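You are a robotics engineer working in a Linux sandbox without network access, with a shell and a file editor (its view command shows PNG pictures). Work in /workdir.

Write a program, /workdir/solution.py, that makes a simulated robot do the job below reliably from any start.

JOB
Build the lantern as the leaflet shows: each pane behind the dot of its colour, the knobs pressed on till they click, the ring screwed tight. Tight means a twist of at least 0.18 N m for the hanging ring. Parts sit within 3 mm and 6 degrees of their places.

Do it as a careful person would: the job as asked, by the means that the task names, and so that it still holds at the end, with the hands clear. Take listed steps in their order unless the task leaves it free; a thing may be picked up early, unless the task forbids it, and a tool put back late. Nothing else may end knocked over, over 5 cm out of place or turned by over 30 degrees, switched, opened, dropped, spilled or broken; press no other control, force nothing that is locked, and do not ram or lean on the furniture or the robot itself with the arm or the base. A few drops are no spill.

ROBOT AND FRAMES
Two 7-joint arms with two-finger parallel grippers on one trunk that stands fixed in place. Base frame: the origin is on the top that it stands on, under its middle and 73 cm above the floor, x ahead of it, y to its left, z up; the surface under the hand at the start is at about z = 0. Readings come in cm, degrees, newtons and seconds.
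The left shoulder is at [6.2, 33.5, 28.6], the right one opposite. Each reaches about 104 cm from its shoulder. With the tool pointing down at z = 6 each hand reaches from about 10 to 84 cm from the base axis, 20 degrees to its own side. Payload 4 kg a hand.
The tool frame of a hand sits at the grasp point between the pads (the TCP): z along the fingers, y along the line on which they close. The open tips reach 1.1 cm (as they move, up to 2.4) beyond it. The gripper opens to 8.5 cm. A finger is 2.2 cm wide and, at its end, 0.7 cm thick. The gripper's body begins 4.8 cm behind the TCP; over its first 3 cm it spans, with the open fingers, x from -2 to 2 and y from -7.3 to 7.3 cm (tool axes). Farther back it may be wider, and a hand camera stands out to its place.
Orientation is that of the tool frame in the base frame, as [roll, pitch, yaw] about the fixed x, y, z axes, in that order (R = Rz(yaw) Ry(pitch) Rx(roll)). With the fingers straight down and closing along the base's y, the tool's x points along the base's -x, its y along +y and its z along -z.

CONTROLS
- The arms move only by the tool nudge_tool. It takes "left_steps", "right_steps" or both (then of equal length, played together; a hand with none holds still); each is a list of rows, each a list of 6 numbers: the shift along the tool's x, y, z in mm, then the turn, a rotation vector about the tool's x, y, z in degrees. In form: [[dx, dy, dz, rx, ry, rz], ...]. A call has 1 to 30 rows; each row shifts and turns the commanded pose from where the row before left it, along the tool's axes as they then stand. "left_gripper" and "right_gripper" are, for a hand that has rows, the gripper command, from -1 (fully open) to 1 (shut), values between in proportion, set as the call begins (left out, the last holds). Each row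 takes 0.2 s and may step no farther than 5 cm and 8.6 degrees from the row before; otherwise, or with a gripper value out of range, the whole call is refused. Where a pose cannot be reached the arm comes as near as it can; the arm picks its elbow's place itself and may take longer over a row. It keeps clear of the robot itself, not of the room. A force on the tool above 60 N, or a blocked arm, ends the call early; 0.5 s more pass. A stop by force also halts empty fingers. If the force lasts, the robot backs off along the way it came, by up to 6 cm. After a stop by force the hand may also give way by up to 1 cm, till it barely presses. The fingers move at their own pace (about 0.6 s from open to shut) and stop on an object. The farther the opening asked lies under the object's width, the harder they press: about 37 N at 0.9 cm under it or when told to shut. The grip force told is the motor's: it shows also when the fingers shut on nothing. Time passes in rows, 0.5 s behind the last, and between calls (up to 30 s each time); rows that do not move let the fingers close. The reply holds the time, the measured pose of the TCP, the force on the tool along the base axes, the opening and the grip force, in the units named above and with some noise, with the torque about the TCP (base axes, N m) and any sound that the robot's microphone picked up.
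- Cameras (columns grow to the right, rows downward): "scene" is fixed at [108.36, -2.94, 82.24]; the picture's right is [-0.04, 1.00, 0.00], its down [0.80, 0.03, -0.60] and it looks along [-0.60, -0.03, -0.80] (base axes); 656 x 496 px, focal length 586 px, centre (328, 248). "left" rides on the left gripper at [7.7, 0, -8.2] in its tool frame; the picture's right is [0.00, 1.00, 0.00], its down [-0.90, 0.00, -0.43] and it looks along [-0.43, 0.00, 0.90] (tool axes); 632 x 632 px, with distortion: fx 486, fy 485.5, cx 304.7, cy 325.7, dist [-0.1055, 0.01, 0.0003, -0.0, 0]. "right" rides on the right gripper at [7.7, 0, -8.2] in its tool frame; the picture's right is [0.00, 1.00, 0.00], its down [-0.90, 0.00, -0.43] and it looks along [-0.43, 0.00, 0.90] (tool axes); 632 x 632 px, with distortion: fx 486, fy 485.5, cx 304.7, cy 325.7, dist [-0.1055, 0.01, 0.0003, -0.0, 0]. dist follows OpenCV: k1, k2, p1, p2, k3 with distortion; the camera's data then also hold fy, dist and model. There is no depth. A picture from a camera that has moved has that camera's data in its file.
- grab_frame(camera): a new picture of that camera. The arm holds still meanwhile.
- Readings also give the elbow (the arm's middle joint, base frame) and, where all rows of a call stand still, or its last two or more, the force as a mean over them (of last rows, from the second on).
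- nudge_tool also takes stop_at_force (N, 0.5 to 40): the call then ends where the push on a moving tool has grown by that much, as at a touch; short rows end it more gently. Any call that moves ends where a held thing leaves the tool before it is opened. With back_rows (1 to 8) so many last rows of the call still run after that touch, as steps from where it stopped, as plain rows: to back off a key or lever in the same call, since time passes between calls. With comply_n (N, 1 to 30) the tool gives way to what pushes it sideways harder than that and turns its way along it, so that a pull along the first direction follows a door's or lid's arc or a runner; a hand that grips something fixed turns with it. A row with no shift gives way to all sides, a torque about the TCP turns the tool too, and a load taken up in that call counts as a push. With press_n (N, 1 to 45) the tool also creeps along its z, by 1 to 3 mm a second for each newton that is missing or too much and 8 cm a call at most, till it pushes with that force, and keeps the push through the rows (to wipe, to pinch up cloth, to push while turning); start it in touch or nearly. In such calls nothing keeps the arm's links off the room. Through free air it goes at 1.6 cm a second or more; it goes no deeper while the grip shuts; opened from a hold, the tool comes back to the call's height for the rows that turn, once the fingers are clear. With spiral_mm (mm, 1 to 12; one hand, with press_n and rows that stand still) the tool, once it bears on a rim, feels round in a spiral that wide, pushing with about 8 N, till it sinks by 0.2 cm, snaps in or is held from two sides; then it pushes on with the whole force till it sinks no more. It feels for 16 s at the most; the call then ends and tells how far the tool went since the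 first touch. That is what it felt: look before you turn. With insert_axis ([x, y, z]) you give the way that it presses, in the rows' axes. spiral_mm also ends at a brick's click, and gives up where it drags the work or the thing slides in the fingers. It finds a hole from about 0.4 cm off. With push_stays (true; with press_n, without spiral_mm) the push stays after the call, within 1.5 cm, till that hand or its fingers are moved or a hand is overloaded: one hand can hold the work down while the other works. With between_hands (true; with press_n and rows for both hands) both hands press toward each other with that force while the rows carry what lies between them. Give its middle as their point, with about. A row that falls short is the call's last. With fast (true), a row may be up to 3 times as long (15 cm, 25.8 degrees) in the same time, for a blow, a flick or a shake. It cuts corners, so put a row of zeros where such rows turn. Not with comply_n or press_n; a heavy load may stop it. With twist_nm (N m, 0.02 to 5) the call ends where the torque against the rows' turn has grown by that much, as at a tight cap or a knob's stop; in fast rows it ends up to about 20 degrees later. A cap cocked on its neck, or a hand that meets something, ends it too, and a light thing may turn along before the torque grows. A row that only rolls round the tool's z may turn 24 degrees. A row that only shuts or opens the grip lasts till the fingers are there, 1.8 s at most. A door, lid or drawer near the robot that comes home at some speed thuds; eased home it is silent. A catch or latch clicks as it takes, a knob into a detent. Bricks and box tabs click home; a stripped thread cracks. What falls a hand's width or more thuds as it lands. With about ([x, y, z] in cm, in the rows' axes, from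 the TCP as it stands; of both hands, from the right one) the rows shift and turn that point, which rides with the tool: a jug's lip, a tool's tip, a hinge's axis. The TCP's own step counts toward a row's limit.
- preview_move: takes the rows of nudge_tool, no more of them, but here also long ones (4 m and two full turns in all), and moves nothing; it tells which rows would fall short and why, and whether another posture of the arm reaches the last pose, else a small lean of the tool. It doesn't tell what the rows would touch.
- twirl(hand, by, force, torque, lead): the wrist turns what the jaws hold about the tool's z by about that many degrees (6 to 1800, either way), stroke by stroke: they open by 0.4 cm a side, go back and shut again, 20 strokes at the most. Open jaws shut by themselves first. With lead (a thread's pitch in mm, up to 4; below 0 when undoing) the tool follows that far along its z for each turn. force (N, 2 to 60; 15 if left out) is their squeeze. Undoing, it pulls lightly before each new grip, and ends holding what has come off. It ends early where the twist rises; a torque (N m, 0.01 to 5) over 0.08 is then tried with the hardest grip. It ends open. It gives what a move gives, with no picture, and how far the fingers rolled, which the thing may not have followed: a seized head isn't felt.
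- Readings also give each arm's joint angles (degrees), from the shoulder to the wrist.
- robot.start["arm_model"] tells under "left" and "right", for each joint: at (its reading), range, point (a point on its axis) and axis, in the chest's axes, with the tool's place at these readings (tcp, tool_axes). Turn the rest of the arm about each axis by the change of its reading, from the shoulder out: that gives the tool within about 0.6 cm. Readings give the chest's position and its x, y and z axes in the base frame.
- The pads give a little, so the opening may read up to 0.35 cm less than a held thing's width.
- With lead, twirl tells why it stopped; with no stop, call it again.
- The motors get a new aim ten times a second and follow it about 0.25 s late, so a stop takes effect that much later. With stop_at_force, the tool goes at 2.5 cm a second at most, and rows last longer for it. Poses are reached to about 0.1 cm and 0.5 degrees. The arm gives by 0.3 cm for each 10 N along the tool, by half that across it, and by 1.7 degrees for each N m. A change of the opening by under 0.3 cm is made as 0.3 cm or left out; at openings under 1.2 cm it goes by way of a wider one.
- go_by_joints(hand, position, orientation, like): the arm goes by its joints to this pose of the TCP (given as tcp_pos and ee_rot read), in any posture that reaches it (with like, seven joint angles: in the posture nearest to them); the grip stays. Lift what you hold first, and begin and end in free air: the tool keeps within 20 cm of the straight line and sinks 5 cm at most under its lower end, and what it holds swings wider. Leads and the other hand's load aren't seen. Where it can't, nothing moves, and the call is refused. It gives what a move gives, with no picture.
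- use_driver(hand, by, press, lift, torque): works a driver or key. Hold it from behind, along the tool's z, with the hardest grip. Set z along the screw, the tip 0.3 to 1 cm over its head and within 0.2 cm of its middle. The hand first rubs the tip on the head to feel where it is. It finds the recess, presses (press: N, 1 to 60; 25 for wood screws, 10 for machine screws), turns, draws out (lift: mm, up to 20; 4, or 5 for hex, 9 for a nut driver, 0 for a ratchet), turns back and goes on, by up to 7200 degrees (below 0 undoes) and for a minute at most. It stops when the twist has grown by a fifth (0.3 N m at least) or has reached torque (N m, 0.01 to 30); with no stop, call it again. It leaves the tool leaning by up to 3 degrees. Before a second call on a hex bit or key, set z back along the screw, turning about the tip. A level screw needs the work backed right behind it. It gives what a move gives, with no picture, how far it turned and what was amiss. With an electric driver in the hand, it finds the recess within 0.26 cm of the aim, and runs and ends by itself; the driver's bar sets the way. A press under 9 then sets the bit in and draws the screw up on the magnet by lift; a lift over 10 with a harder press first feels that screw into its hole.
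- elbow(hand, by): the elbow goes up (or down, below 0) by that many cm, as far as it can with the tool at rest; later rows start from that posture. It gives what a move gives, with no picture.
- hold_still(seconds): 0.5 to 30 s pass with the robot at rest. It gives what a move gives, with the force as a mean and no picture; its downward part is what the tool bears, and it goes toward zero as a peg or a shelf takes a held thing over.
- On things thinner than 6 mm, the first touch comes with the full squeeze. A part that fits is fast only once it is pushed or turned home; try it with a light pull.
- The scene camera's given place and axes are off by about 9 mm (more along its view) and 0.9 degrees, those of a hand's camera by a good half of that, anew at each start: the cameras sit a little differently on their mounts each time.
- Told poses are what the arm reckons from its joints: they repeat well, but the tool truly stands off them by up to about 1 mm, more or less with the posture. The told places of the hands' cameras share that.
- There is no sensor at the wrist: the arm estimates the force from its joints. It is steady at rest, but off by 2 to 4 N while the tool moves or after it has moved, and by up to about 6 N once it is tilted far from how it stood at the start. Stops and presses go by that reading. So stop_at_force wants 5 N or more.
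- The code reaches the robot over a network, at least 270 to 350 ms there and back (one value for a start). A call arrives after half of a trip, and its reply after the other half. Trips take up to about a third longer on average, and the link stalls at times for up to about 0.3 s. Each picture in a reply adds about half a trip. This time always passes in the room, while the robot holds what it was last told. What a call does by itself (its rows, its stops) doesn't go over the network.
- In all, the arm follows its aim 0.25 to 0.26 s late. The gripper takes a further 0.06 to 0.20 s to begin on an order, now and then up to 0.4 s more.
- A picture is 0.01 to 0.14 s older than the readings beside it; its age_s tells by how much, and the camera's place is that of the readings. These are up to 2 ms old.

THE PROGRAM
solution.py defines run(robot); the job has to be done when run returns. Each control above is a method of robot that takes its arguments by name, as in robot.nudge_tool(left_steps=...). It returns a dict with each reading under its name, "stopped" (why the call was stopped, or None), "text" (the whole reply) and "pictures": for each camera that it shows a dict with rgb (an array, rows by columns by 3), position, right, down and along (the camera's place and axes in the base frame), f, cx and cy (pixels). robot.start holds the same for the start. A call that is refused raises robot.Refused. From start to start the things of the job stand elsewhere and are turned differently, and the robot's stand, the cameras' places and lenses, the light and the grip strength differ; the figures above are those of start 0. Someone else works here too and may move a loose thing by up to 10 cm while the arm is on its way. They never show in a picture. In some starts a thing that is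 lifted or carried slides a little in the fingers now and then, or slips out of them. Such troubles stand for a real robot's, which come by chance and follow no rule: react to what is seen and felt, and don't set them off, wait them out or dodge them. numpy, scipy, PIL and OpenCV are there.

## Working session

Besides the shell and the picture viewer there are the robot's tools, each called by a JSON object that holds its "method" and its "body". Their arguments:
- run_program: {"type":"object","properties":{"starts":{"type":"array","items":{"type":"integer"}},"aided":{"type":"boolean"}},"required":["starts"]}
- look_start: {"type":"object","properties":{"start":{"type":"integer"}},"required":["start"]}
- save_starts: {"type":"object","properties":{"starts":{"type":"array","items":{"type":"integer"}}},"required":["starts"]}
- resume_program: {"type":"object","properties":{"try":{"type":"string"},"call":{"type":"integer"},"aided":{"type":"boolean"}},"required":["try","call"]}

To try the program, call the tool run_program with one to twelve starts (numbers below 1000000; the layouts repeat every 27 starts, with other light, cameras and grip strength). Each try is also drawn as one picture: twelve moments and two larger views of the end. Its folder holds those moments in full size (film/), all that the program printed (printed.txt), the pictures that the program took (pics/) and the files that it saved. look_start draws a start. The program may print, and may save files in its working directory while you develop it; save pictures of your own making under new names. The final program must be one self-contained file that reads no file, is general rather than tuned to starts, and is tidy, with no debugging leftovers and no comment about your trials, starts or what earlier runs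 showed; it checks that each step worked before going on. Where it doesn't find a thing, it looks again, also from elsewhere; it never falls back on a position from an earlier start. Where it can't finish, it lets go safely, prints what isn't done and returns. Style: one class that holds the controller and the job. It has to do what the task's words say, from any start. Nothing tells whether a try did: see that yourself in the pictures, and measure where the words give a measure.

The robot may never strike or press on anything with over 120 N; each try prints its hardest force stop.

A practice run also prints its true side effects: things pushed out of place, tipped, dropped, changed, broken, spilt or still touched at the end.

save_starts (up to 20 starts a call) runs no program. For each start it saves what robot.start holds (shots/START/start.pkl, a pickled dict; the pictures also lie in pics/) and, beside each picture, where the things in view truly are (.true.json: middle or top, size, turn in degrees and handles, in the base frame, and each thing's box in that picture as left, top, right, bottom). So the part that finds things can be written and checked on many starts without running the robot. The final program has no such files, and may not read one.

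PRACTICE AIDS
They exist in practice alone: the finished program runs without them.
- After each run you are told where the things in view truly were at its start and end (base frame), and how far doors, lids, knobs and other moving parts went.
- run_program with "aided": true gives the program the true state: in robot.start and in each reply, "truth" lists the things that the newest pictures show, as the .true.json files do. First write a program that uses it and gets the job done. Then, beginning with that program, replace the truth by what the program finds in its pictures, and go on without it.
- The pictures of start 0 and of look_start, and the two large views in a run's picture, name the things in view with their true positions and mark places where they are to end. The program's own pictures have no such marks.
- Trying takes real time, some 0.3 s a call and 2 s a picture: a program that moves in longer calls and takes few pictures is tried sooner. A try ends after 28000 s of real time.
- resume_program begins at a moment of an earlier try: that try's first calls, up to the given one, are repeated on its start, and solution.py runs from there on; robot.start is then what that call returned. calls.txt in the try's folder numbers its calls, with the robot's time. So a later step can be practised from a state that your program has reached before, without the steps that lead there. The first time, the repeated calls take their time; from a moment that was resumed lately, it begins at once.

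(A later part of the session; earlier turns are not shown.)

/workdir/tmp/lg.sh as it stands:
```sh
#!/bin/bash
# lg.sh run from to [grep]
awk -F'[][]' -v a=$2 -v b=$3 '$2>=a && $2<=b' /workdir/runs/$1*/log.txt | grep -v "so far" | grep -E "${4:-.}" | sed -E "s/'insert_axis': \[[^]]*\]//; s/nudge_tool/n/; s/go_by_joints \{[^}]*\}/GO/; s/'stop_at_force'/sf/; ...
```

```bash
cd /workdir && W=200 tmp/lg.sh 015_start28 438 490
```

```text
[438] n {'right_gripper': -1.0} t 1297.5 [42.67 6.31 22.58] [-179.9 -0.2 149.9] F [0.2 0.1 -1.8] T [0.06 0.24 -0.12] w 8.5 
[439] n {} t 1299.3 [42.59 6.29 26.4] [-179.9 -0.2 149.8] F [1.1 0.3 -0.4] T [0.08 0.29 0.0] w 8.5 
[440] GO t 1312.7 [65.34 -9.88 26.4] [179.8 -0.4 -119.8] F [0.0 0.9 0.3] T [-0.07 0.14 -0.1] w 8.5 
[441] n {sf: 10} t 1316.2 [65.36 -9.88 20.84] [179.8 -0.4 -119.8] F [1.0 -1.2 1.3] T [0.24 0.38 0.14] w 8.5 
[442] fit#482 knob v[442] q 0.76 d [-0.02 -0.08 -0. ] [ 0. -0. -3.9] -> (67.85 -5.59 0.82 tilt 0.0 yaw 2.8 ax -160)
[442] fit#483 knob v[442] q 0.76 d [ 0.01 0.02 -0. ] [ 0. -0. 1.4] -> (67.86 -5.57 0.80 tilt 0.0 yaw 4.3 ax -127)
[443] n {} t 1319.1 [65.3 -9.85 26.43] [179.8 -0.4 -119.8] F [0.4 0.6 -0.7] T [-0.04 0.12 -0.04] w 8.5 
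[444] GO t 1324.0 [66.01 -6.38 26.4] [179.8 0.0 -44.9] F [0.1 -1.8 -0.1] T [0.14 0.15 0.0] w 8.5 
[445] n {'right_gripper': 0.27} t 1326.3 [66.01 -6.39 26.42] [179.8 0.0 -44.9] F [0.2 -1.6 -0.2] T [0.12 0.17 0.0] w 3.08 
[446] n {sf: 10} t 1328.7 [67.87 -5.59 24.34] [179.8 0.0 -45.0] F [-0.6 0.1 0.5] T [0.02 -0.05 -0.07] w 3.08 
[447] n {sf: 10} t 1336.4 [67.85 -5.57 8.51] [179.8 0.0 -44.9] F [0.1 -0.4 1.7] T [0.06 0.22 0.05] w 3.08 
[448] fit#484 knob v[442 448] q 0.89 d [-0.01 -0.04 0.02] [-0.8 -0.1 2.1] -> (67.85 -5.61 0.81 tilt 0.8 yaw 8.8 ax 97)
[448] fit#485 knob v[442 448] q 0.88 d [-0. -0. 0.] [-0. 0. 2.3] -> (67.84 -5.60 0.80 tilt 0.0 yaw 11.1 ax 63)
[449] n {sf: 10} t 1339.6 [67.78 -5.65 6.11] [179.8 0.0 -44.9] F [1.0 0.3 1.1] T [-0.03 0.31 -0.01] w 3.08 
[450] n {sf: 7.0} t 1342.1 [67.82 -5.61 3.52] [179.8 0.0 -44.9] F [-0.8 0.7 0.9] T [-0.01 0.02 0.08] w 3.08 
[451] n {'right_gripper': 0.88} t 1343.9 [67.84 -5.61 3.56] [179.8 0.0 -44.9] F [-0.6 0.7 1.3] T [0.0 0.03 0.11] w 1.47 
[452] n {sf: 10} t 1346.4 [67.86 -5.65 6.59] [179.8 0.0 -44.9] F [0.2 0.0 -1.4] T [0.07 0.2 -0.06] w 1.47 
[452] = take knob width 1.47 hold [-0.01 -0. 2.76] 
[453] n {} t 1349.8 [67.79 -5.58 24.11] [179.8 0.0 -44.9] F [1.1 0.2 -0.4] T [-0.06 0.37 -0.13] w 1.47 
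[454] n {} t 1351.7 [66.02 -6.37 28.04] [179.8 0.0 -44.9] F [0.1 -0.3 -0.3] T [0.03 0.12 -0.07] w 1.47 
[455] GO t 1363.1 [60.13 -6.7 30.29] [179.7 -0.1 159.7] F [0.3 -0.4 -0.6] T [0.18 0.27 -0.02] w 1.47 
[456] fit#486 knob v[456] q 0.17 d [0. 0.06 0. ] [-0. 0. 0.] -> (60.16 -6.63 27.53 tilt 0.2 yaw -148.7 ax -71)
[456] fit#487 knob v[456] q 0.69 d [ 0.02 -0. 0.8 ] [-0. 0.6 -0. ] -> (60.14 -6.62 26.74 tilt 0.7 yaw -148.7 ax -30)
[456] fit#488 roof v[456] q 0.77 d [-0.03 0.05 0.02] [-0.1 0. 0.4] -> (48.51 0.90 13.90 tilt 0.1 yaw -177.7 ax 69)
[457] n {sf: 10} t 1367.9 [54.38 -4.59 27.07] [-179.9 0.6 159.6] F [1.4 0.5 0.5] T [0.0 0.3 -0.05] w 1.47 
[458] n {sf: 10} t 1372.3 [54.42 -4.58 19.77] [-179.9 0.6 159.6] F [0.6 -0.5 1.0] T [0.13 0.3 0.04] w 1.47 
[459] fit#489 knob v[459] q 0.68 d [-0. 0.04 -0. ] [-0.1 -0. 0. ] -> (54.48 -4.50 16.22 tilt 0.2 yaw -148.8 ax 62)
[459] fit#490 knob v[459] q 0.68 d [-0.02 -0. -0.02] [-0. -0.3 0. ] -> (54.49 -4.51 16.24 tilt 0.4 yaw -148.8 ax 124)
[459] fit#491 roof v[456 459] q 0.82 d [-0.01 -0.04 0.09] [ 0.2 -0. 0. ] -> (48.50 0.86 13.97 tilt 0.3 yaw -177.7 ax -100)
[460] n {sf: 10} t 1374.9 [54.38 -4.71 19.24] [179.4 0.9 159.6] F [0.1 -0.3 0.9] T [0.05 0.17 -0.14] w 1.47 
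[460] = aim 
[461] n {sf: 7.0} t 1377.3 [54.37 -4.71 18.04] [179.5 0.8 159.6] F [0.5 0.5 1.2] T [0.02 0.29 0.11] w 1.47 
[461] = slide_on knob short [-0.02 -0.01 0.22] 
[462] n {'right_gripper': 0.48} t 1379.1 [54.37 -4.71 18.06] [179.5 0.9 159.6] F [0.3 0.6 1.4] T [0.01 0.26 0.1] w 2.17 
[463] n {} t 1380.7 [54.37 -4.7 21.13] [179.5 0.9 159.6] F [0.2 0.5 -1.1] T [-0.07 0.06 -0.09] w 2.17 
[464] fit#492 roof v[464] q 0.80 d [0. 0. 0.06] [ 0.3 0.1 -0.1] -> (48.50 0.87 13.94 tilt 0.3 yaw -177.7 ax -74)
[464] fit#493 knob v[464] q 0.86 d [-0.02 -0.07 -0. ] [-0.8 0.6 -0.5] -> (54.43 -4.67 14.22 tilt 1.0 yaw -149.3 ax 54)
[464] = sits knob True (54.43 -4.67 14.22 tilt 1.0 yaw -149.3 ax 54) q 0.86 views 1 off [-0.02 -0.07 -0. ] 
[465] n {} t 1384.1 [54.37 -4.73 27.87] [179.5 0.9 159.6] F [-0.3 0.7 -0.9] T [-0.03 0.1 -0.08] w 2.17 
[466] GO t 1385.8 [54.5 -4.67 27.8] [-179.8 -0.1 149.8] F [-0.2 0.4 -0.5] T [-0.06 0.16 -0.12] w 2.17 
[467] n {'right_gripper': 1.0} t 1387.9 [54.49 -4.66 27.77] [-179.9 -0.1 149.9] F [-0.2 0.4 -0.5] T [-0.06 0.15 -0.12] w 0.0 
[468] n {sf: 10} t 1391.9 [54.43 -4.64 20.67] [-179.8 -0.1 149.9] F [0.5 -0.3 1.1] T [-0.05 0.34 0.06] w 0.0 
[469] n {sf: 7.0} t 1395.3 [54.5 -4.59 18.86] [-179.8 -0.1 149.9] F [0.8 -0.1 2.6] T [-0.04 0.37 -0.02] w 0.0 stopped in row 11 (right hand): FORCE
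[470] n {'press_n': 20 } t 1397.4 [54.64 -4.53 18.75] [179.7 0.1 149.9] F [-2.3 -1.4 19.0] T [-0.05 0.35 -0.02] w 0.0 
[471] n {'press_n': 32 } t 1399.5 [54.75 -4.51 18.73] [179.4 0.4 149.8] F [-4.7 -4.2 31.6] T [-0.09 0.42 -0.09] w 0.0 
[472] n {'press_n': 45 } t 1401.6 [55.06 -4.49 18.72] [178.8 1.0 149.8] F [-4.0 -5.5 44.6] T [-0.04 0.22 0.07] w 0.0 
[473] n {} t 1403.4 [54.64 -4.53 20.45] [179.9 -0.2 149.8] F [0.8 -0.6 -0.9] T [0.16 0.28 0.03] w 0.0 
[473] = push_home knob clicked False 
[474] n {} t 1405.7 [54.55 -4.54 27.88] [179.9 -0.2 149.8] F [0.6 0.0 -1.6] T [-0.06 0.37 -0.11] w 0.0 
[475] GO t 1417.5 [55.85 -12.35 30.96] [179.9 14.4 -79.9] F [-1.1 2.1 -0.1] T [-0.33 0.16 -0.17] w 0.0 
[477] GO t 1428.8 [48.42 0.43 31.02] [179.8 14.6 140.0] F [1.2 -1.5 -0.5] T [0.29 0.36 -0.09] w 0.0 
[478] fit#494 roof v[476 478] q 0.69 d [-0.01 0.04 0.09] [ 0.2 -0. 0.1] -> (48.49 0.91 13.97 tilt 0.2 yaw -177.6 ax -105)
[478] fit#495 knob v[476 478] q 0.89 d [-0.11 -0.05 0.03] [-0. 1.2 0. ] -> (54.35 -4.59 14.30 tilt 1.2 yaw -149.3 ax 1)
[478] fit#496 knob v[476 478] q 0.89 d [-0.11 -0.05 -0.57] [-0. 1.2 0. ] -> (54.34 -4.59 14.30 tilt 1.2 yaw -149.3 ax 0)
[478] fit#497 knob v[476 478] q 0.89 d [-0.11 -0.05 -1.17] [-0.1 1.2 0.1] -> (54.34 -4.60 14.30 tilt 1.2 yaw -149.3 ax 3)
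[478] = sits knob True (54.34 -4.60 14.30 tilt 1.2 yaw -149.3 ax 3) q 0.89 views 2 off [-0.11 -0.05 0.03] 
[479] GO t 1432.9 [54.46 -4.6 27.76] [179.9 0.0 149.7] F [-1.0 -0.6 0.3] T [0.16 -0.03 0.01] w 0.0 
[480] n {'right_gripper': 1.0} t 1434.6 [54.44 -4.59 27.77] [179.9 0.1 149.7] F [-0.9 -0.3 0.4] T [0.12 0.02 0.0] w 0.0 
[481] n {sf: 10} t 1438.6 [54.39 -4.59 20.78] [180.0 0.0 150.2] F [1.3 -0.1 1.4] T [0.12 0.33 0.05] w 0.0 
[482] n {sf: 7.0} t 1442.0 [54.4 -4.56 18.83] [179.8 0.2 150.2] F [-0.1 -0.6 7.3] T [0.09 0.22 0.01] w 0.0 
[483] n {'press_n': 20 } t 1444.2 [54.53 -4.47 18.75] [179.4 0.5 150.1] F [-2.4 -2.8 19.6] T [0.09 0.17 -0.02] w 0.0 
[484] n {'press_n': 32 } t 1446.2 [54.61 -4.48 18.73] [179.2 0.7 150.1] F [-5.5 -4.7 31.5] T [0.05 0.2 0.01] w 0.0 
[485] n {'press_n': 45 } t 1448.4 [54.87 -4.44 18.7] [178.6 1.2 150.0] F [-5.4 -4.4 44.8] T [-0.18 -0.03 -0.02] w 0.0 
[486] n {} t 1450.2 [54.51 -4.54 20.58] [-180.0 0.1 150.2] F [0.3 0.4 -1.1] T [-0.05 0.19 -0.09] w 0.0 
[486] = push_home knob clicked False 
[487] n {} t 1452.5 [54.5 -4.56 27.8] [-180.0 0.1 150.2] F [0.8 0.6 -0.9] T [0.18 0.2 -0.2] w 0.0 
[488] GO t 1465.4 [53.12 -12.31 31.01] [-179.9 14.3 -100.1] F [0.9 1.4 0.5] T [-0.15 0.24 0.01] w 0.0 
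[490] GO t 1478.8 [47.12 -1.87 31.01] [180.0 14.5 159.9] F [0.8 -0.1 0.6] T [0.15 0.26 0.01] w 0.0 
```

```bash
cd /workdir && W=200 tmp/lg.sh 015_start28 610 650; ls runs/015_start28 | head -30
```

```text
[610] n {sf: 10} t 1823.1 [48.32 0.5 24.88] [179.8 14.8 69.6] F [-0.6 -0.4 -0.2] T [-0.07 -0.17 0.05] w 5.04 
[610] = aim 
[611] n {sf: 7.0} t 1826.7 [48.36 0.41 22.62] [179.8 14.8 69.6] F [-0.9 0.1 1.8] T [0.01 -0.15 0.02] w 5.04 stopped in row 13 (left hand): FORCE
[611] = slide_on smoke hood short [ 0.04 -0.05 0.21] 
[612] n {'left_gripper': -0.35} t 1828.6 [48.36 0.41 22.62] [179.8 14.8 69.6] F [-0.8 -0.4 1.0] T [0.03 -0.18 0.02] w 5.81 
[613] n {} t 1830.3 [48.57 1.15 25.52] [179.8 14.8 69.6] F [-0.4 -0.7 -0.8] T [0.09 -0.15 -0.21] w 5.81 
[614] fit#552 roof v[614] q 0.66 d [ 0.01 -0.03 -0.04] [ 0.1 -0.1 -0. ] -> (48.52 0.76 13.84 tilt 0.2 yaw -177.6 ax -131)
[614] fit#553 smoke hood v[614] q 0.88 d [-0.03 -0.1 0.04] [-1.8 0.8 0.9] -> (48.48 0.64 20.09 tilt 2.0 yaw 73.5 ax 68)
[614] = sits smoke hood True (48.48 0.64 20.09 tilt 2.0 yaw 73.5 ax 68) q 0.88 views 1 off [-0.03 -0.1 0.04] 
[614] = install smoke hood 
[614] CHECKPOINT ring
[614] = plan ring cost 0.90 left h 3.1 hold [-0. 0. 4.52] axis [-0. 0. -1.] 
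[615] n {'left_gripper': -1.0} t 1833.7 [48.57 1.13 25.5] [179.8 14.8 69.6] F [-0.3 -0.6 -0.8] T [0.08 -0.13 -0.22] w 8.5 
[616] n {} t 1835.3 [48.57 1.14 26.62] [179.7 14.8 69.6] F [-0.3 -0.2 -1.7] T [-0.06 0.05 -0.33] w 8.5 
[617] GO t 1838.1 [29.19 9.14 26.35] [-179.9 -0.4 39.9] F [0.6 -1.8 0.2] T [0.43 -0.12 0.0] w 8.5 
[618] n {sf: 10} t 1841.3 [29.21 9.12 21.3] [-179.9 -0.4 40.0] F [-0.2 -0.4 0.9] T [-0.02 -0.19 0.14] w 8.5 
[619] fit#554 ring v[619] q 0.91 d [-0.02 -0.09 0. ] [ 0. -0. 0.6] -> (25.31 5.82 0.81 tilt 0.0 yaw 134.5 ax -176)
[619] fit#555 ring v[619] q 0.91 d [-0. -0. 0.] [ 0. -0. 0.1] -> (25.31 5.82 0.80 tilt 0.0 yaw 134.7 ax -171)
[620] n {} t 1844.1 [29.17 9.19 26.36] [-179.9 -0.4 40.0] F [-0.6 -1.0 -0.4] T [0.23 0.02 -0.07] w 8.5 
[621] GO t 1849.2 [25.34 5.82 26.27] [179.9 0.3 -45.3] F [0.0 -0.7 -0.4] T [0.13 0.02 0.08] w 8.5 
[622] n {'left_gripper': 0.49} t 1851.5 [25.34 5.83 26.28] [179.9 0.3 -45.2] F [0.1 -0.7 -0.4] T [0.11 0.03 0.08] w 2.2 
[623] n {sf: 10} t 1859.1 [25.28 5.87 10.38] [-180.0 0.3 -45.2] F [-0.4 -1.9 1.1] T [0.36 -0.11 0.08] w 2.2 
[624] fit#556 ring v[619 624] q 0.94 d [-0.01 -0.01 -0.02] [-0. -0.1 0.2] -> (25.29 5.81 0.78 tilt 0.1 yaw 134.9 ax 150)
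[624] fit#557 ring v[619 624] q 0.95 d [ 0. -0. -0.01] [-0. -0. 0.1] -> (25.29 5.81 0.79 tilt 0.0 yaw 135.0 ax 140)
[625] n {sf: 10} t 1862.3 [25.32 5.8 7.87] [-180.0 0.3 -45.2] F [-0.2 -0.7 0.2] T [0.03 -0.22 0.17] w 2.2 
[626] n {sf: 7.0} t 1864.6 [25.31 5.77 5.36] [-180.0 0.3 -45.2] F [-0.3 -0.1 1.7] T [-0.07 -0.35 0.16] w 2.2 
[627] n {'left_gripper': 1.0} t 1866.5 [25.31 5.75 5.38] [179.9 0.2 -45.2] F [-0.3 -0.2 2.0] T [-0.06 -0.36 0.17] w 0.56 
[628] n {sf: 10} t 1869.0 [25.27 5.78 8.37] [179.9 0.3 -45.2] F [-0.4 -0.5 -3.2] T [0.01 -0.19 -0.1] w 0.56 
[628] = take ring width 0.56 hold [-0.04 -0.01 4.59] 
[629] n {} t 1872.6 [25.29 5.83 30.0] [179.9 0.2 -45.2] F [-0.5 -1.9 -2.0] T [0.25 -0.17 -0.12] w 0.56 
[630] GO t 1880.1 [48.75 -5.21 32.86] [179.8 0.2 92.1] F [-0.9 -0.8 -0.2] T [0.04 -0.2 0.09] w 0.56 
[631] fit#558 ring v[631] q 0.47 d [0. 0.06 0. ] [-0. 0. 0.1] -> (48.82 -5.26 28.27 tilt 0.1 yaw -87.8 ax -178)
[631] fit#559 ring v[631] q 0.64 d [0.12 0. 0.03] [0. 2.2 0. ] -> (48.82 -5.14 28.24 tilt 2.2 yaw -87.9 ax -91)
[631] fit#560 roof v[631] q 0.76 d [ 0.04 0.13 -0.02] [ 0.1 -0.1 -0.1] -> (48.56 0.89 13.86 tilt 0.1 yaw -177.7 ax -117)
[632] n {sf: 10} t 1885.2 [48.51 0.97 28.88] [179.7 0.2 92.1] F [-0.6 -2.2 -0.3] T [0.32 -0.37 0.01] w 0.56 
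[633] n {sf: 10} t 1886.9 [48.48 0.98 27.86] [179.8 0.2 92.1] F [-1.8 -1.5 0.1] T [0.12 -0.38 0.15] w 0.56 
[634] fit#561 ring v[634] q 0.24 d [ 0. -0.06 0. ] [-0. 0. -0.2] -> (48.50 0.92 23.27 tilt 0.1 yaw -87.7 ax -178)
[634] fit#562 ring v[634] q 0.35 d [-0.36 -0.01 0.09] [-0. -6.2 -0. ] -> (48.50 0.56 23.18 tilt 6.2 yaw -87.6 ax 93)
[634] fit#563 roof v[631 634] q 0.67 d [-0.03 -0.02 -0.01] [ 0.3 -0.1 0.1] -> (48.54 0.87 13.87 tilt 0.3 yaw -177.6 ax -110)
[635] n {sf: 10} t 1889.7 [48.54 0.74 27.33] [179.7 -6.1 92.2] F [-0.9 -0.4 -0.6] T [-0.24 -0.14 -0.06] w 0.56 
[635] = aim 
[636] n {sf: 7.0} t 1891.8 [48.55 0.73 26.95] [179.7 -6.0 92.2] F [-0.2 -1.5 0.5] T [-0.03 -0.07 0.08] w 0.56 stopped in row 5 (left hand): FORCE
[636] = slide_on ring short [ 0.03 -0. 0.94] 
[637] n {'press_n': 6  'twist_nm': 0.8} t 1898.9 [48.62 0.63 26.92] [-179.2 5.7 -84.6] F [1.4 -1.4 5.2] T [-0.13 -0.1 -0.09] w 0.56 
[638] n {'press_n': 6  'twist_nm': 0.8} t 1903.6 [48.6 0.67 26.92] [173.9 0.5 -178.9] F [1.5 -2.0 6.6] T [-0.05 -0.15 -0.02] w 0.56 
[639] n {'left_gripper': 1.0} t 1905.2 [48.58 0.68 26.92] [173.8 0.5 -178.9] F [0.9 -1.9 6.7] T [-0.03 -0.15 -0.02] w 0.56 
[640] n {'press_n': 6  'twist_nm': 0.4} t 1907.5 [48.57 0.68 26.95] [174.4 -2.1 157.6] F [1.4 -1.2 5.4] T [0.05 0.02 0.02] w 0.56 
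[641] n {'left_gripper': 0.05} t 1910.0 [48.54 0.67 26.95] [174.4 -2.1 157.5] F [0.6 -1.4 -1.7] T [0.1 0.11 0.02] w 3.99 
[641] TEXT heard: thud
[642] n {} t 1914.2 [48.52 0.71 26.56] [-174.3 2.5 -22.6] F [0.6 -0.3 0.2] T [-0.14 0.04 -0.03] w 3.99 
[643] n {'left_gripper': 1.0} t 1916.2 [48.52 0.72 26.53] [-174.3 2.5 -22.6] F [0.3 -0.3 0.0] T [-0.13 0.01 -0.03] w 0.0 
[644] n {'left_gripper': 0.05} t 1918.3 [48.52 0.72 26.53] [-174.3 2.5 -22.6] F [0.5 -0.2 0.1] T [-0.16 0.03 -0.02] w 3.99 
[645] n {} t 1920.2 [48.49 0.76 31.56] [-174.3 2.5 -22.6] F [-0.6 -1.9 -2.3] T [0.26 -0.04 -0.15] w 3.99 
[645] PRINT ring: it has not caught the thread
[645] = let_go 
[645] CHECKPOINT ring
[646] GO t 1926.8 [41.14 -1.86 40.14] [179.9 14.3 -160.0] F [-0.5 -1.4 -1.6] T [0.42 -0.11 -0.28] w 3.99 
[648] GO t 1939.5 [49.88 8.58 40.13] [180.0 14.5 80.0] F [-1.1 -1.2 0.0] T [0.08 -0.21 0.03] w 3.99 
[649] fit#564 roof v[647 649] q 0.63 d [-0.03 0.04 0.1 ] [ 0.1 -0. -0.3] -> (48.51 0.91 13.98 tilt 0.1 yaw -177.9 ax -93)
[649] fit#565 ring v[647 649] q 0.04 d [ 0.22 -0.17 0.43] [ 0.3 0.2 -0.1] -> (48.72 0.73 21.87 tilt 0.4 yaw -87.8 ax -52)
[649] fit#566 ring v[647 649] q 0.05 d [ 0.06 -0.02 0.1 ] [-0. 0.2 0.2] -> (48.56 0.88 22.13 tilt 0.2 yaw -87.5 ax 2)
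[649] fit#567 ring v[647 649] q 0.04 d [-0.02 0.04 -0.41] [-0.2 0.1 -0. ] -> (48.49 0.94 22.23 tilt 0.2 yaw -87.6 ax 66)
[649] = sits ring False (48.50 0.56 23.18 tilt 6.2 yaw -87.6 ax 93) q 0.05 views 2 off [-0. -0.34 1.75] 
[649] PRINT ring: it does not sit right
[649] = let_go 
[649] CHECKPOINT ring
[650] GO t 1944.3 [43.86 8.68 27.83] [-179.9 9.7 120.0] F [-1.0 -0.9 -0.6] T [0.14 -0.1 0.21] w 3.99 
calls.txt
film
film.png
log.pkl
log.txt
pics
printed.txt
solution.py
state_111.z
state_134.z
state_158.z
state_181.z
state_204.z
state_227.z
state_250.z
state_273.z
state_297.z
state_325.z
state_348.z
state_371.z
state_393.z
state_437.z
state_491.z
state_528.z
state_563.z
state_589.z
state_614.z
state_645.z
state_649.z
state_65.z
```

```bash
cd /workdir && cat tmp/fits.py; cat tmp/off.py | head -60; sed -n 455,475p runs/015_start28/calls.txt | cut -c1-150; W=200 tmp/lg.sh 015_start28 424 437 '= slide|press_n|sf: 7|= sits|snap'
```

```text
"fits.py run size cols i[:mat] ..."
exec(open('/workdir/tmp/off.py').read())
L=Log(sys.argv[1]); ims=[]
for a in sys.argv[4:]:
    i,_,mat=a.partition(':'); f=L.fit(int(i))
    for v in f.views[-2:]: ims.append(draw(v,[(f.kind,f.out)],f.screens,int(sys.argv[2]),'auto',mat or None,f'#{i} v{v.n} {f.kind.name} {f.q:.2f}'))
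grid(ims,int(sys.argv[3]))
import sys,time,json,glob,os,pickle
src=''.join(open(f).read() for f in sorted(glob.glob('/workdir/src/*.py')))
exec(compile(src,'core','exec'))
np.set_printoptions(suppress=True,linewidth=200)
KINDS = {k.name: k for k in [FRAME, CANDLESTICK, PAN, CANDLE, ROOF, KNOB, CROWN, HOOD, RING, *PANES.values()]}
def mkview(path,cal=np.zeros(6),width=8.5):
    c=json.load(open(path.replace('.png','.json'))); rgb=cv2.imread(path)[:,:,::-1].copy()
    b=os.path.basename(path); hand='left' if 'left' in b else 'right' if 'right' in b else 'scene'
    told=pose_of(c['position'],np.array(c['down']),np.array(c['along']))
    tc=table_colour(rgb)
    if tc is None: tc=np.array([140,160,144],np.float32)
    return SimpleNamespace(name=hand,rgb=rgb,gain=TABLE_TINT/tc,told=told,camera=told@shift(cal[:3])@turn(cal[3:6]),focus=np.array([c['f'],c.get('fy',c['f'])]),centre=np.array([c['cx'],c['cy']]),distortion=c.get('dist',[0]*5),maps={},screens=[] if hand=='scene' else [(gripper(width).front,told@inverse(CAMERA_MOUNT))])
class Log:
    def __init__(s,run):
        s.dir=glob.glob(f'/workdir/runs/{run}*')[0]; s.d=pickle.load(open(glob.glob(s.dir+'/**/log.pkl',recursive=True)[0],'rb')); s.fits=s.d['fits']; s.table=s.d['table']
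        s.pics={int(os.path.basename(f).split('_')[0]):f for f in glob.glob(s.dir+'/pics/*.png') if not os.path.basename(f).startswith('000')}
        s.order=dict(zip(sorted(s.d['views']),sorted(s.pics)))
    def view(s,n,camera=None):
        d=dict(s.d['views'][n]); v=SimpleNamespace(**d,rgb=cv2.imread(s.pics[s.order[n]])[:,:,::-1].copy(),maps={})
        v.screens=[] if v.name=='scene' else [(gripper(v.width).front,v.tool)]
        if camera is not None: v.camera=camera
        return v
    def fit(s,i):
        f=SimpleNamespace(**s.fits[i]); f.views=[s.view(n,c) for n,c in f.views]; f.kind=KINDS[f.kind]; f.screens=[(KINDS[k],p) for k,p in f.screens if k]; return f
    def state(s,n):
        import zlib; return pickle.loads(zlib.decompress(open(glob.glob(s.dir+f'/**/state_{n}.z',recursive=True)[0],'rb').read()))
def draw(view,items,screens=[],sc=1,crop=None,mat=None,tag=None):
    im=view.rgb[:,:,::-1].copy() if mat is None else cv2.cvtColor((likeness(view,mat)*255).astype(np.uint8),cv2.COLOR_GRAY2BGR)
    x0=y0=0
    if crop:
        c=to_pixels(view,project(view,carry(items[0][1],items[0][0].points)))
        if crop=='auto': crop=int(np.clip((c.max(0)-c.min(0)).max()*1.3+20,60,632)); sc=sc/crop
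        c=(c.min(0)+c.max(0))/2
        x0,y0=np.clip(c-crop/2,0,632-crop).astype(int); im=im[y0:y0+crop,x0:x0+crop]
    im=cv2.resize(im,None,fx=sc,fy=sc,interpolation=cv2.INTER_CUBIC)
    for kind,pose in items:
        m=match_edges(view,kind,pose,.12,[x for x in screens if x[1] is not pose]); px=to_pixels(view,project(view,carry(pose,m.points)))
        for p,w in zip(px,m.borne):
            cv2.circle(im,tuple((((p-[x0,y0]+.5)*sc-.5)*8).astype(int)),8 if sc>1.2 else 4,(255,255,0) if w>.5 else (255,0,255),-1,cv2.LINE_AA,3)
    if tag: cv2.putText(im,str(tag),(3,14),0,.5,(0,0,255),1)
    return im
def grid(ims,cols,f='/workdir/tmp/s.png'):
    ims=list(ims); H=max(i.shape[0] for i in ims); W=max(i.shape[1] for i in ims)
    ims=[np.pad(i,((0,H-i.shape[0]+2),(0,W-i.shape[1]+2),(0,0))) for i in ims]
    while len(ims)%cols: ims.append(ims[0]*0)
    cv2.imwrite(f,np.vstack([np.hstack(ims[i:i+cols]) for i in range(0,len(ims),cols)]))
def desc(T): return 'None' if T is None else f"{T[:3,3].round(2)} tilt {tilt(T):.1f} yaw {bearing(T[:3,0]):.1f} ax {bearing(T[:3,2]):.0f}"
def chart_im(t):
    im=np.zeros(GRID.shape[:2]+(3,),np.uint8); im[t.top]=(90,90,90); im[t.bare]=(120,200,120); im[t.heights>.5]=(40,80,140); im[t.heights>11]=(0,140,255); im[t.heights>20]=(255,255,255); return im
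if os.path.exists('/workdir/tmp/s.png'): os.remove('/workdir/tmp/s.png')
455 1363.1 s go_by_joints
456 1363.6 s grab_frame
457 1367.9 s nudge_tool
458 1372.3 s nudge_tool
459 1372.8 s grab_frame
460 1374.9 s nudge_tool
461 1377.3 s nudge_tool
462 1379.1 s nudge_tool
463 1380.7 s nudge_tool
464 1381.3 s grab_frame
465 1384.1 s nudge_tool
466 1385.8 s go_by_joints
467 1387.9 s nudge_tool
468 1391.9 s nudge_tool
469 1395.3 s nudge_tool
470 1397.4 s nudge_tool
471 1399.5 s nudge_tool
472 1401.6 s nudge_tool
473 1403.4 s nudge_tool
474 1405.7 s nudge_tool
475 1417.5 s go_by_joints
[426] n {'press_n': 8  'spiral_mm': 3} t 1267.0 [40.5 7.05 16.22] [179.3 44.8 159.2] F [-0.5 -1.0 1.2] T [0.27 0.18 0.21] w 1.47 stopped in row 5 (right hand): it sank and bears again or is held from 
[427] = slide_on knob short [ 0.14 -0.2 0.21] 
[430] = sits knob True (42.65 6.30 14.25 tilt 1.5 yaw 69.8 ax -140) q 0.87 views 1 off [ 0.03 -0.11 0.01] 
[436] n {'press_n': 20 } t 1292.5 [42.69 6.38 18.7] [179.5 -0.1 149.9] F [-1.6 -1.2 19.4] T [0.0 0.31 0.1] w 0.0 
[436] TEXT heard: snap
```

```bash
cd /workdir && python tmp/fits.py 015_start28 300 4 487 490 493 495 561 562 558 559; for r in 29 39 43; do W=200 tmp/lg.sh 015_start$r 380 670 "press_n': (20|32|45)|snap"; done
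```

```text
[415] n {'press_n': 20 } t 1188.9 [48.03 -18.12 18.65] [-179.6 -0.1 -60.1] F [-4.3 -0.6 20.8] T [-0.07 0.18 0.11] w 0.0 
[415] TEXT heard: snap
[447] n {'press_n': 20 } t 1282.9 [39.87 -9.95 18.7] [179.5 0.1 150.0] F [-3.1 -2.2 19.3] T [0.02 -0.02 0.12] w 0.0 
[448] n {'press_n': 32 } t 1284.9 [39.86 -9.95 18.69] [179.3 0.2 150.0] F [-5.9 -4.2 31.6] T [-0.04 0.09 0.13] w 0.0 
[449] n {'press_n': 45 } t 1286.9 [39.86 -9.95 18.68] [179.2 0.2 150.0] F [-8.8 -6.8 43.8] T [-0.05 0.16 0.14] w 0.0 
[450] TEXT heard: snap
[481] n {'press_n': 20 } t 1373.3 [56.06 -9.66 18.69] [-179.6 -0.4 -29.8] F [-6.0 -2.5 20.8] T [-0.01 -0.03 0.1] w 0.0 
[482] n {'press_n': 32 } t 1375.3 [56.15 -9.56 18.64] [-179.1 -0.7 -29.8] F [-6.5 -2.2 32.6] T [-0.01 0.01 0.09] w 0.0 
[483] n {'press_n': 45 } t 1377.3 [56.41 -9.37 18.62] [-178.5 -1.1 -29.7] F [-6.3 -1.6 44.5] T [0.2 0.01 0.19] w 0.0 
[483] TEXT heard: snap
[515] n {'press_n': 20 } t 1460.1 [47.9 -1.61 18.67] [-179.6 0.2 -89.9] F [-1.4 -3.3 20.2] T [-0.02 0.08 0.12] w 0.0 
[516] n {'press_n': 32 } t 1462.2 [47.93 -1.53 18.65] [-179.3 0.4 -89.9] F [-3.1 -4.8 31.4] T [0.07 0.19 0.22] w 0.0 
[516] TEXT heard: snap
[391] n {'press_n': 20 } t 1042.3 [42.75 -11.46 18.66] [179.7 -0.5 29.8] F [-1.6 -0.9 20.8] T [-0.17 -0.12 0.07] w 0.0 
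[392] n {'press_n': 32 } t 1044.3 [42.75 -11.47 18.65] [179.7 -0.6 29.8] F [-4.4 -2.6 30.7] T [-0.2 -0.1 0.04] w 0.0 
[393] n {'press_n': 45 } t 1046.3 [42.76 -11.5 18.64] [179.6 -0.7 29.8] F [-7.8 -4.4 44.5] T [-0.28 -0.03 0.05] w 0.0 
[394] TEXT heard: snap
[425] n {'press_n': 20 } t 1139.6 [42.04 -0.06 18.71] [179.5 0.2 150.0] F [-1.7 -1.2 20.2] T [-0.16 -0.09 0.08] w 0.0 
[426] n {'press_n': 32 } t 1141.5 [42.03 -0.05 18.69] [179.3 0.2 150.0] F [-4.4 -3.7 32.5] T [-0.25 -0.02 0.08] w 0.0 
[427] n {'press_n': 45 } t 1143.5 [42.04 0.06 18.67] [179.1 0.2 150.0] F [-7.7 -5.1 44.3] T [-0.34 0.03 0.05] w 0.0 
[428] TEXT heard: snap
[459] n {'press_n': 20 } t 1227.4 [54.21 -10.88 18.7] [-179.6 -0.4 -29.8] F [-2.6 -1.1 19.7] T [-0.31 -0.04 -0.08] w 0.0 
[460] n {'press_n': 32 } t 1229.4 [54.39 -10.86 18.68] [-179.3 -0.7 -29.8] F [-5.0 -2.8 32.4] T [-0.29 -0.02 0.03] w 0.0 
[461] n {'press_n': 45 } t 1231.3 [54.7 -10.87 18.62] [-178.7 -1.2 -29.9] F [-3.8 -4.3 44.7] T [-0.26 -0.05 0.12] w 0.0 
[461] TEXT heard: snap
[493] n {'press_n': 20 } t 1317.7 [53.52 0.57 18.67] [179.9 -0.7 60.1] F [-2.5 -2.7 20.3] T [-0.11 0.12 0.01] w 0.0 
[494] n {'press_n': 32 } t 1319.7 [53.67 0.6 18.65] [179.6 -1.0 60.1] F [-4.1 -4.9 33.0] T [-0.26 0.14 -0.08] w 0.0 
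[495] n {'press_n': 45 } t 1321.7 [53.87 0.71 18.61] [179.2 -1.7 60.1] F [-4.0 -5.0 45.3] T [-0.15 0.01 -0.02] w 0.0 
[495] TEXT heard: snap
[548] n {'press_n': 20 } t 1646.3 [41.49 3.3 18.86] [179.4 0.1 149.9] F [-1.3 1.1 18.9] T [-0.4 -0.22 -0.09] w 0.0 
[549] n {'press_n': 32 } t 1648.3 [41.5 3.31 18.83] [179.1 0.1 150.0] F [-3.3 -1.1 32.3] T [-0.43 -0.11 -0.07] w 0.0 
[550] n {'press_n': 45 } t 1650.3 [41.55 3.48 18.8] [178.8 -0.1 150.0] F [-5.8 -3.1 42.5] T [-0.39 0.04 -0.08] w 0.0 
[551] TEXT heard: snap
[584] n {'press_n': 20 } t 1738.4 [40.23 -7.93 18.8] [180.0 -0.5 30.1] F [-1.3 0.6 18.9] T [-0.2 -0.02 0.13] w 0.0 
[585] n {'press_n': 32 } t 1740.5 [40.23 -7.94 18.78] [180.0 -0.7 30.1] F [-4.2 -1.5 32.7] T [-0.3 0.11 0.13] w 0.0 
[586] n {'press_n': 45 } t 1742.6 [40.22 -7.94 18.77] [180.0 -0.8 30.1] F [-7.1 -3.4 44.7] T [-0.36 0.16 0.14] w 0.0 
[587] TEXT heard: snap
[623] n {'press_n': 20 } t 1855.8 [51.58 -8.71 18.86] [-179.6 -0.3 -60.1] F [-1.2 -0.8 19.2] T [-0.22 0.11 -0.05] w 0.0 
[624] n {'press_n': 32 } t 1858.0 [51.63 -8.71 18.85] [-179.3 -0.4 -60.1] F [-3.5 -2.9 32.2] T [-0.28 0.19 -0.11] w 0.0 
[625] n {'press_n': 45 } t 1860.0 [51.87 -8.71 18.79] [-178.8 -0.6 -60.3] F [-2.1 -5.5 45.3] T [-0.2 0.43 -0.23] w 0.0 
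[626] TEXT heard: snap
[658] n {'press_n': 20 } t 1948.6 [52.72 2.51 18.84] [-179.8 -0.5 30.0] F [-1.7 0.2 18.8] T [-0.37 -0.15 0.08] w 0.0 
[659] n {'press_n': 32 } t 1950.7 [52.76 2.51 18.82] [-179.8 -0.8 29.9] F [-5.1 -2.7 31.8] T [-0.45 -0.07 0.07] w 0.0 
[660] n {'press_n': 45 } t 1952.7 [53.07 2.73 18.77] [-179.7 -1.7 30.0] F [-4.9 -2.9 43.8] T [-0.46 -0.12 0.0] w 0.0 
[660] TEXT heard: snap
```

View /workdir/tmp/s.png

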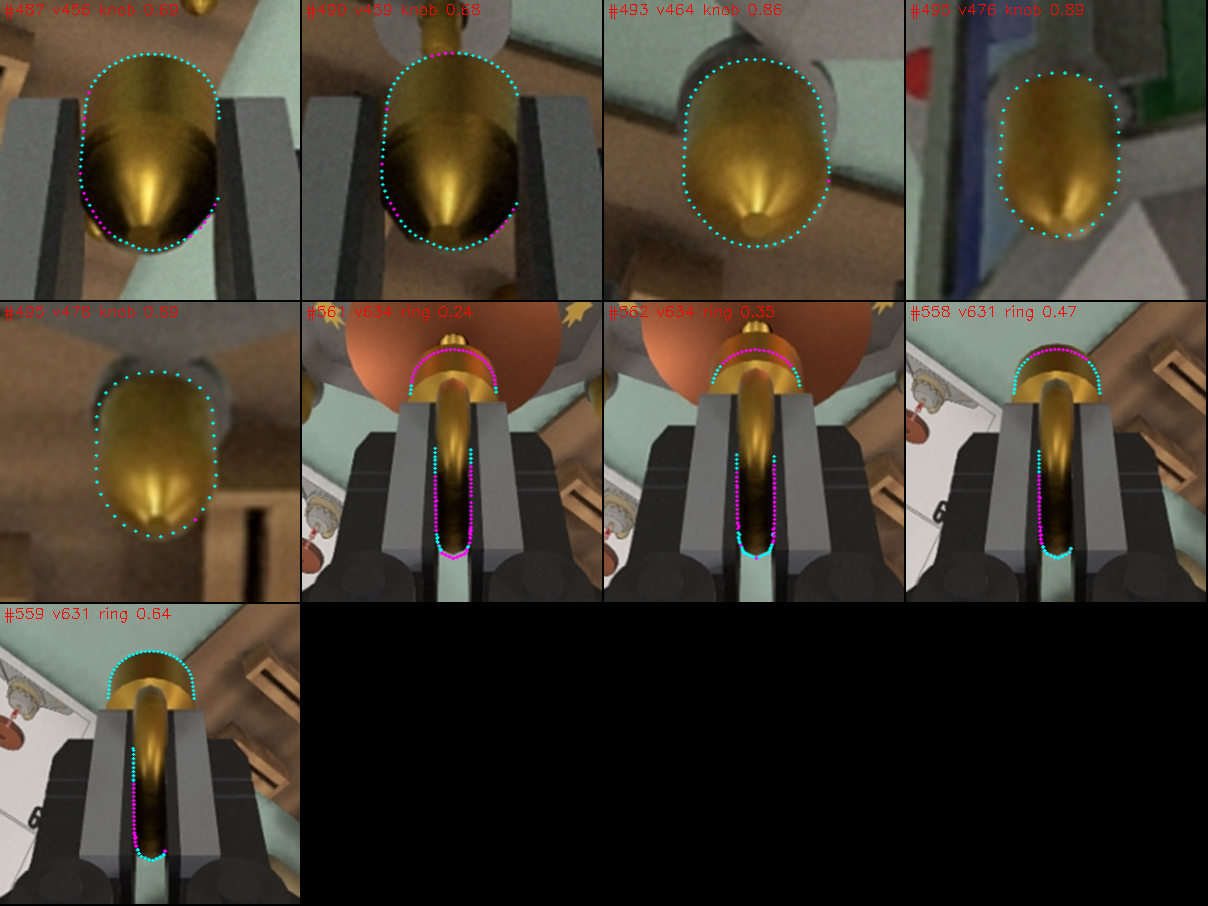

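```bash
cd /workdir && for d in runs/01[0-4]_start*; do n=$(grep -c "heard: snap" $d/log.txt 2>/dev/null); [ "${n:-0}" -gt 0 ] && echo "$d $n"; done; W=200 tmp/lg.sh 015_start28 520 565 "press_n': (20|32|45)|snap|= sits"; grep -n -B4 "heard: snap" runs/014_start1/log.txt | sed -E "s/'insert_axis': \[[^]]*\]//; s/nudge_tool/n/; s/ +/ /g; s/, / /g" | cut -c1-170 | head -40
```

```text
runs/014_start1 1
runs/014_start4 3
runs/014_start6 1
runs/014_start9 2
[525] n {'press_n': 20 } t 1583.0 [43.23 -5.05 18.71] [179.5 -0.8 60.2] F [-3.1 -2.4 20.9] T [-0.13 0.34 -0.01] w 0.0 
[526] n {'press_n': 32 } t 1585.1 [43.22 -5.06 18.7] [179.5 -0.9 60.2] F [-6.1 -4.6 31.8] T [-0.21 0.42 0.0] w 0.0 
[527] n {'press_n': 45 } t 1587.2 [43.22 -5.06 18.7] [179.3 -1.1 60.2] F [-7.6 -7.1 44.4] T [-0.23 0.48 0.01] w 0.0 
[528] TEXT heard: snap
[554] = sits knob True (53.93 6.79 14.20 tilt 1.1 yaw 36.1 ax 67) q 0.81 views 1 off [-0.01 -0.02 -0.01] 
[560] n {'press_n': 20 } t 1679.2 [54.08 6.97 18.74] [179.6 -0.7 59.8] F [-3.7 -2.6 19.8] T [-0.12 0.14 -0.01] w 0.0 
[561] n {'press_n': 32 } t 1681.3 [54.13 7.01 18.7] [179.5 -1.2 59.8] F [-5.3 -3.9 31.7] T [-0.21 0.21 -0.05] w 0.0 
[562] n {'press_n': 45 } t 1683.4 [54.4 7.21 18.65] [179.1 -2.1 59.8] F [-5.2 -4.9 44.3] T [-0.02 -0.1 -0.11] w 0.0 
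[562] TEXT heard: snap
335-[251] n {'stop_at_force': 7.0} t 730.0 [42.77 5.84 17.29] [-179.6 -15.0 -41.7] F [-0.7 -0.2 1.6] T [0.12 0.2 0.2] w 1.48 stopped in row 9 (right hand): FORCE
336-[251] = slide_on knob short [ 0.03 -0.03 0.13] [0.0s cpu sim 730.0 real 982]
337-[252] n {'press_n': 12 } t 731.9 [42.82 5.84 17.27] [-179.4 -15.0 -41.8] F [-2.7 -2.5 12.5] T [0.03 0.27 0.18] w 1.48 
338-[253] n {'press_n': 20 } t 733.8 [42.83 5.85 17.0] [-179.4 -15.0 -41.8] F [-4.0 -4.3 17.8] T [0.03 0.17 -0.04] w 1.48 
339:[253] TEXT heard: snap
```

```bash
cd /workdir && for r in 4 6 9; do echo == $r; grep -E "press_n|heard: snap|= slide_on knob|= sits knob" runs/014_start$r/log.txt | sed -E "s/'insert_axis': \[[^]]*\]//; s/nudge_tool/n/; s/ +/ /g; s/, / /g; s/\[[0-9.]+s cpu.*//" | grep -A12 "slide_on knob" | cut -c1-150 | head -24; done
```

```text
== 4
[123] = slide_on knob short [ 0.06 -0.02 0.07] 
[124] n {'press_n': 12 } t 346.8 [54.89 -2.22 17.12] [180.0 -0.7 5.9] F [-2.4 -1.1 11.6] T [0.03 0.03 -0.07] w 1.47 
[125] n {'press_n': 20 } t 348.6 [55.02 -2.13 17.1] [-179.9 -0.9 5.9] F [-4.2 -2.7 19.8] T [0.03 -0.03 -0.1] w 1.47 
[126] n {'press_n': 30 } t 350.4 [55.13 -2.06 16.69] [-179.9 -1.2 5.9] F [-4.6 -3.7 28.7] T [-0.1 0.12 -0.12] w 1.47 
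[126] TEXT heard: snap
[127] n {'press_n': 44 } t 352.2 [55.28 -1.99 16.65] [-180.0 -1.5 5.8] F [-5.4 -5.1 43.3] T [-0.32 0.28 -0.12] w 1.47 
[130] = sits knob knob True (54.73 -2.22 14.01 tilt 0.0 yaw 26.9 ax -169) q 0.91 
[152] = slide_on knob short [ 0.07 -0.04 0.15] 
[153] n {'press_n': 12 } t 422.1 [44.75 -7.6 17.18] [-179.6 0.2 -85.0] F [-1.0 -2.8 11.9] T [0.21 0.24 0.02] w 1.47 
[154] n {'press_n': 20 } t 423.9 [44.75 -7.59 17.12] [-179.5 0.2 -85.0] F [-3.0 -5.2 20.3] T [0.18 0.27 0.02] w 1.47 
[155] n {'press_n': 30 } t 425.7 [44.74 -7.52 16.63] [-179.5 0.3 -85.0] F [-4.0 -4.0 28.6] T [0.21 0.39 0.0] w 1.47 
[156] n {'press_n': 44 } t 427.5 [44.75 -7.53 16.62] [-179.4 0.4 -85.0] F [-8.1 -6.9 44.1] T [0.13 0.55 0.0] w 1.47 
[159] = sits knob knob True (44.74 -7.49 14.23 tilt 0.1 yaw 27.7 ax 72) q 0.88 
[181] = slide_on knob short [-0.03 -0.03 0.1 ] 
[182] n {'press_n': 12 } t 498.6 [60.27 -12.32 17.18] [-179.4 -0.1 -85.0] F [-3.4 -1.1 12.4] T [-0.16 0.4 0.07] w 1.47 
[183] n {'press_n': 20 } t 500.4 [60.31 -12.28 17.06] [-179.2 -0.1 -85.0] F [-3.2 -1.6 18.1] T [-0.22 0.43 0.11] w 1.47 
[183] TEXT heard: snap
[184] n {'press_n': 30 } t 502.2 [60.4 -12.23 16.65] [-179.0 0.1 -85.0] F [-3.2 -2.0 26.1] T [-0.08 0.55 -0.01] w 1.47 
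[185] n {'press_n': 44 } t 504.0 [60.55 -12.15 16.63] [-179.0 0.2 -84.9] F [-5.7 -3.1 44.2] T [-0.14 0.83 0.08] w 1.47 
[188] = sits knob knob True (60.43 -12.21 14.09 tilt 0.2 yaw 28.1 ax 84) q 0.74 
[210] = slide_on knob short [ 0.04 -0.01 0.03] 
[211] n {'press_n': 12 } t 573.2 [49.75 -18.07 17.07] [179.9 0.1 138.0] F [-3.4 -1.9 12.4] T [0.0 0.02 0.0] w 1.47 
[212] n {'press_n': 20 } t 575.0 [49.75 -18.07 17.06] [179.8 0.1 138.0] F [-5.7 -2.6 19.9] T [-0.04 0.09 0.0] w 1.47 
[213] n {'press_n': 30 } t 576.8 [49.76 -18.11 16.74] [179.8 0.2 138.0] F [-7.3 -3.1 26.7] T [-0.08 0.29 -0.09] w 1.47 
== 6
[241] = slide_on knob short [0. 0.02 0.02] 
[242] n {'press_n': 12 } t 776.8 [48.35 1.13 17.12] [179.8 0.0 144.3] F [-1.0 -2.9 13.0] T [0.09 0.54 0.09] w 1.48 
[243] n {'press_n': 20 } t 778.8 [48.41 1.12 16.81] [179.6 0.1 144.2] F [-2.1 -4.1 16.0] T [0.12 0.22 0.11] w 1.48 
[244] n {'press_n': 30 } t 780.7 [48.57 1.25 16.69] [179.2 0.3 144.3] F [-4.0 -3.2 29.9] T [-0.19 0.22 0.02] w 1.48 
[245] n {'press_n': 44 } t 782.6 [48.8 1.38 16.72] [178.9 0.5 144.2] F [-5.6 -4.1 44.0] T [-0.37 0.2 -0.09] w 1.48 
[248] = sits knob knob True (48.66 1.16 14.10 tilt 0.0 yaw 120.8 ax -21) q 0.90 
[274] = slide_on knob short [-0.09 -0.09 0.67] 
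[275] n {'press_n': 12 } t 859.6 [38.61 -4.67 16.98] [-179.9 0.1 166.0] F [-5.2 -2.9 9.6] T [0.05 0.19 0.12] w 1.48 
[276] n {'press_n': 20 } t 861.5 [38.66 -4.67 16.74] [179.9 0.3 166.0] F [-4.5 -4.1 18.4] T [0.02 0.19 0.04] w 1.48 
[277] n {'press_n': 30 } t 863.4 [38.69 -4.67 16.64] [180.0 0.5 166.1] F [-6.8 -5.7 29.2] T [-0.21 0.28 0.08] w 1.48 
[278] n {'press_n': 44 } t 865.3 [38.69 -4.67 16.63] [180.0 0.6 166.0] F [-10.6 -8.6 44.0] T [-0.29 0.36 0.06] w 1.48 
[279] TEXT heard: snap
[281] = sits knob knob True (38.53 -4.60 14.12 tilt 0.0 yaw 119.8 ax -58) q 0.89 
== 9
[244] = slide_on knob short [-0.04 0.04 0.14] 
[245] n {'press_n': 12 } t 741.2 [52.43 -0.6 17.15] [179.9 0.0 125.5] F [-3.3 -2.9 12.0] T [0.16 0.19 0.01] w 1.49 
[246] n {'press_n': 20 } t 743.0 [52.46 -0.49 16.82] [179.6 0.0 125.4] F [-4.1 -2.8 18.0] T [0.09 0.24 -0.04] w 1.49 
[246] TEXT heard: snap
[247] n {'press_n': 30 } t 744.9 [52.57 -0.48 16.63] [179.8 -0.1 125.5] F [-6.8 -4.4 30.3] T [0.01 0.48 0.02] w 1.49 
[248] n {'press_n': 44 } t 746.6 [52.64 -0.4 16.6] [179.7 -0.1 125.6] F [-8.4 -5.4 44.6] T [-0.17 0.74 0.01] w 1.49 
[251] = sits knob knob True (52.42 -0.52 14.21 tilt 0.1 yaw 149.1 ax 112) q 0.87 
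[277] = slide_on knob short [ 0.03 -0. 0.11] 
[278] n {'press_n': 12 } t 818.8 [42.73 5.45 17.22] [-179.9 -0.3 126.1] F [-3.4 -3.0 12.4] T [0.08 -0.06 -0.04] w 1.49 
[279] n {'press_n': 20 } t 820.6 [42.73 5.51 16.8] [179.9 -0.3 126.1] F [-2.7 -4.4 17.5] T [0.17 0.15 -0.01] w 1.49 
[279] TEXT heard: snap
[280] n {'press_n': 30 } t 822.4 [42.78 5.61 16.64] [179.9 -0.3 126.1] F [-4.3 -5.1 29.5] T [0.03 0.29 0.04] w 1.49 
[281] n {'press_n': 44 } t 824.2 [42.86 5.75 16.62] [179.9 -0.1 126.1] F [-6.0 -6.0 44.5] T [-0.45 0.48 0.07] w 1.49 
[284] = sits knob knob True (42.75 5.54 14.27 tilt 0.2 yaw 148.1 ax -5) q 0.87 
[308] = slide_on knob short [-0.02 -0.04 0.15] 
[309] n {'press_n': 12 } t 907.2 [46.64 -10.73 17.1] [179.7 -15.3 125.1] F [-2.7 -2.3 12.1] T [0.16 0.29 0.05] w 1.49 
[310] n {'press_n': 20 } t 909.0 [46.64 -10.72 16.71] [179.7 -15.3 125.2] F [-3.4 -3.5 18.1] T [0.2 0.38 0.12] w 1.49 
[311] n {'press_n': 30 } t 910.8 [46.66 -10.74 16.64] [179.7 -15.3 125.2] F [-6.6 -4.6 29.6] T [0.1 0.41 0.11] w 1.49 
[312] n {'press_n': 44 } t 912.6 [46.76 -10.79 16.63] [179.7 -15.3 125.2] F [-9.3 -7.6 44.6] T [-0.03 0.59 0.11] w 1.49 
[315] = sits knob knob True (46.44 -10.46 14.20 tilt 0.0 yaw 147.8 ax -89) q 0.69 
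[393] n {'press_n': 6 } t 1110.0 [44.5 -2.43 26.48] [-180.0 0.2 90.4] F [-1.1 2.7 5.5] T [-0.26 0.12 0.02] w 0.56 
[394] n {'press_n': 15  'twist_nm': 0.3} t 1114.2 [44.6 -2.49 26.34] [179.7 -0.4 0.5] F [-1.1 2.5 14.0] T [-0.47 -0.08 0.21] w 0.56 
[395] n {'press_n': 15  'twist_nm': 0.3} t 1118.4 [44.51 -2.58 26.29] [-179.7 -0.5 -89.3] F [-1.5 0.5 15.5] T [-0.31 -0.13 0.09] w 0.56 
[396] n {'press_n': 15  'twist_nm': 0.3} t 1122.6 [44.4 -2.49 26.27] [-179.7 0.2 -179.5] F [-1.5 1.6 14.3] T [-0.11 0.14 0.03] w 0.56 
```

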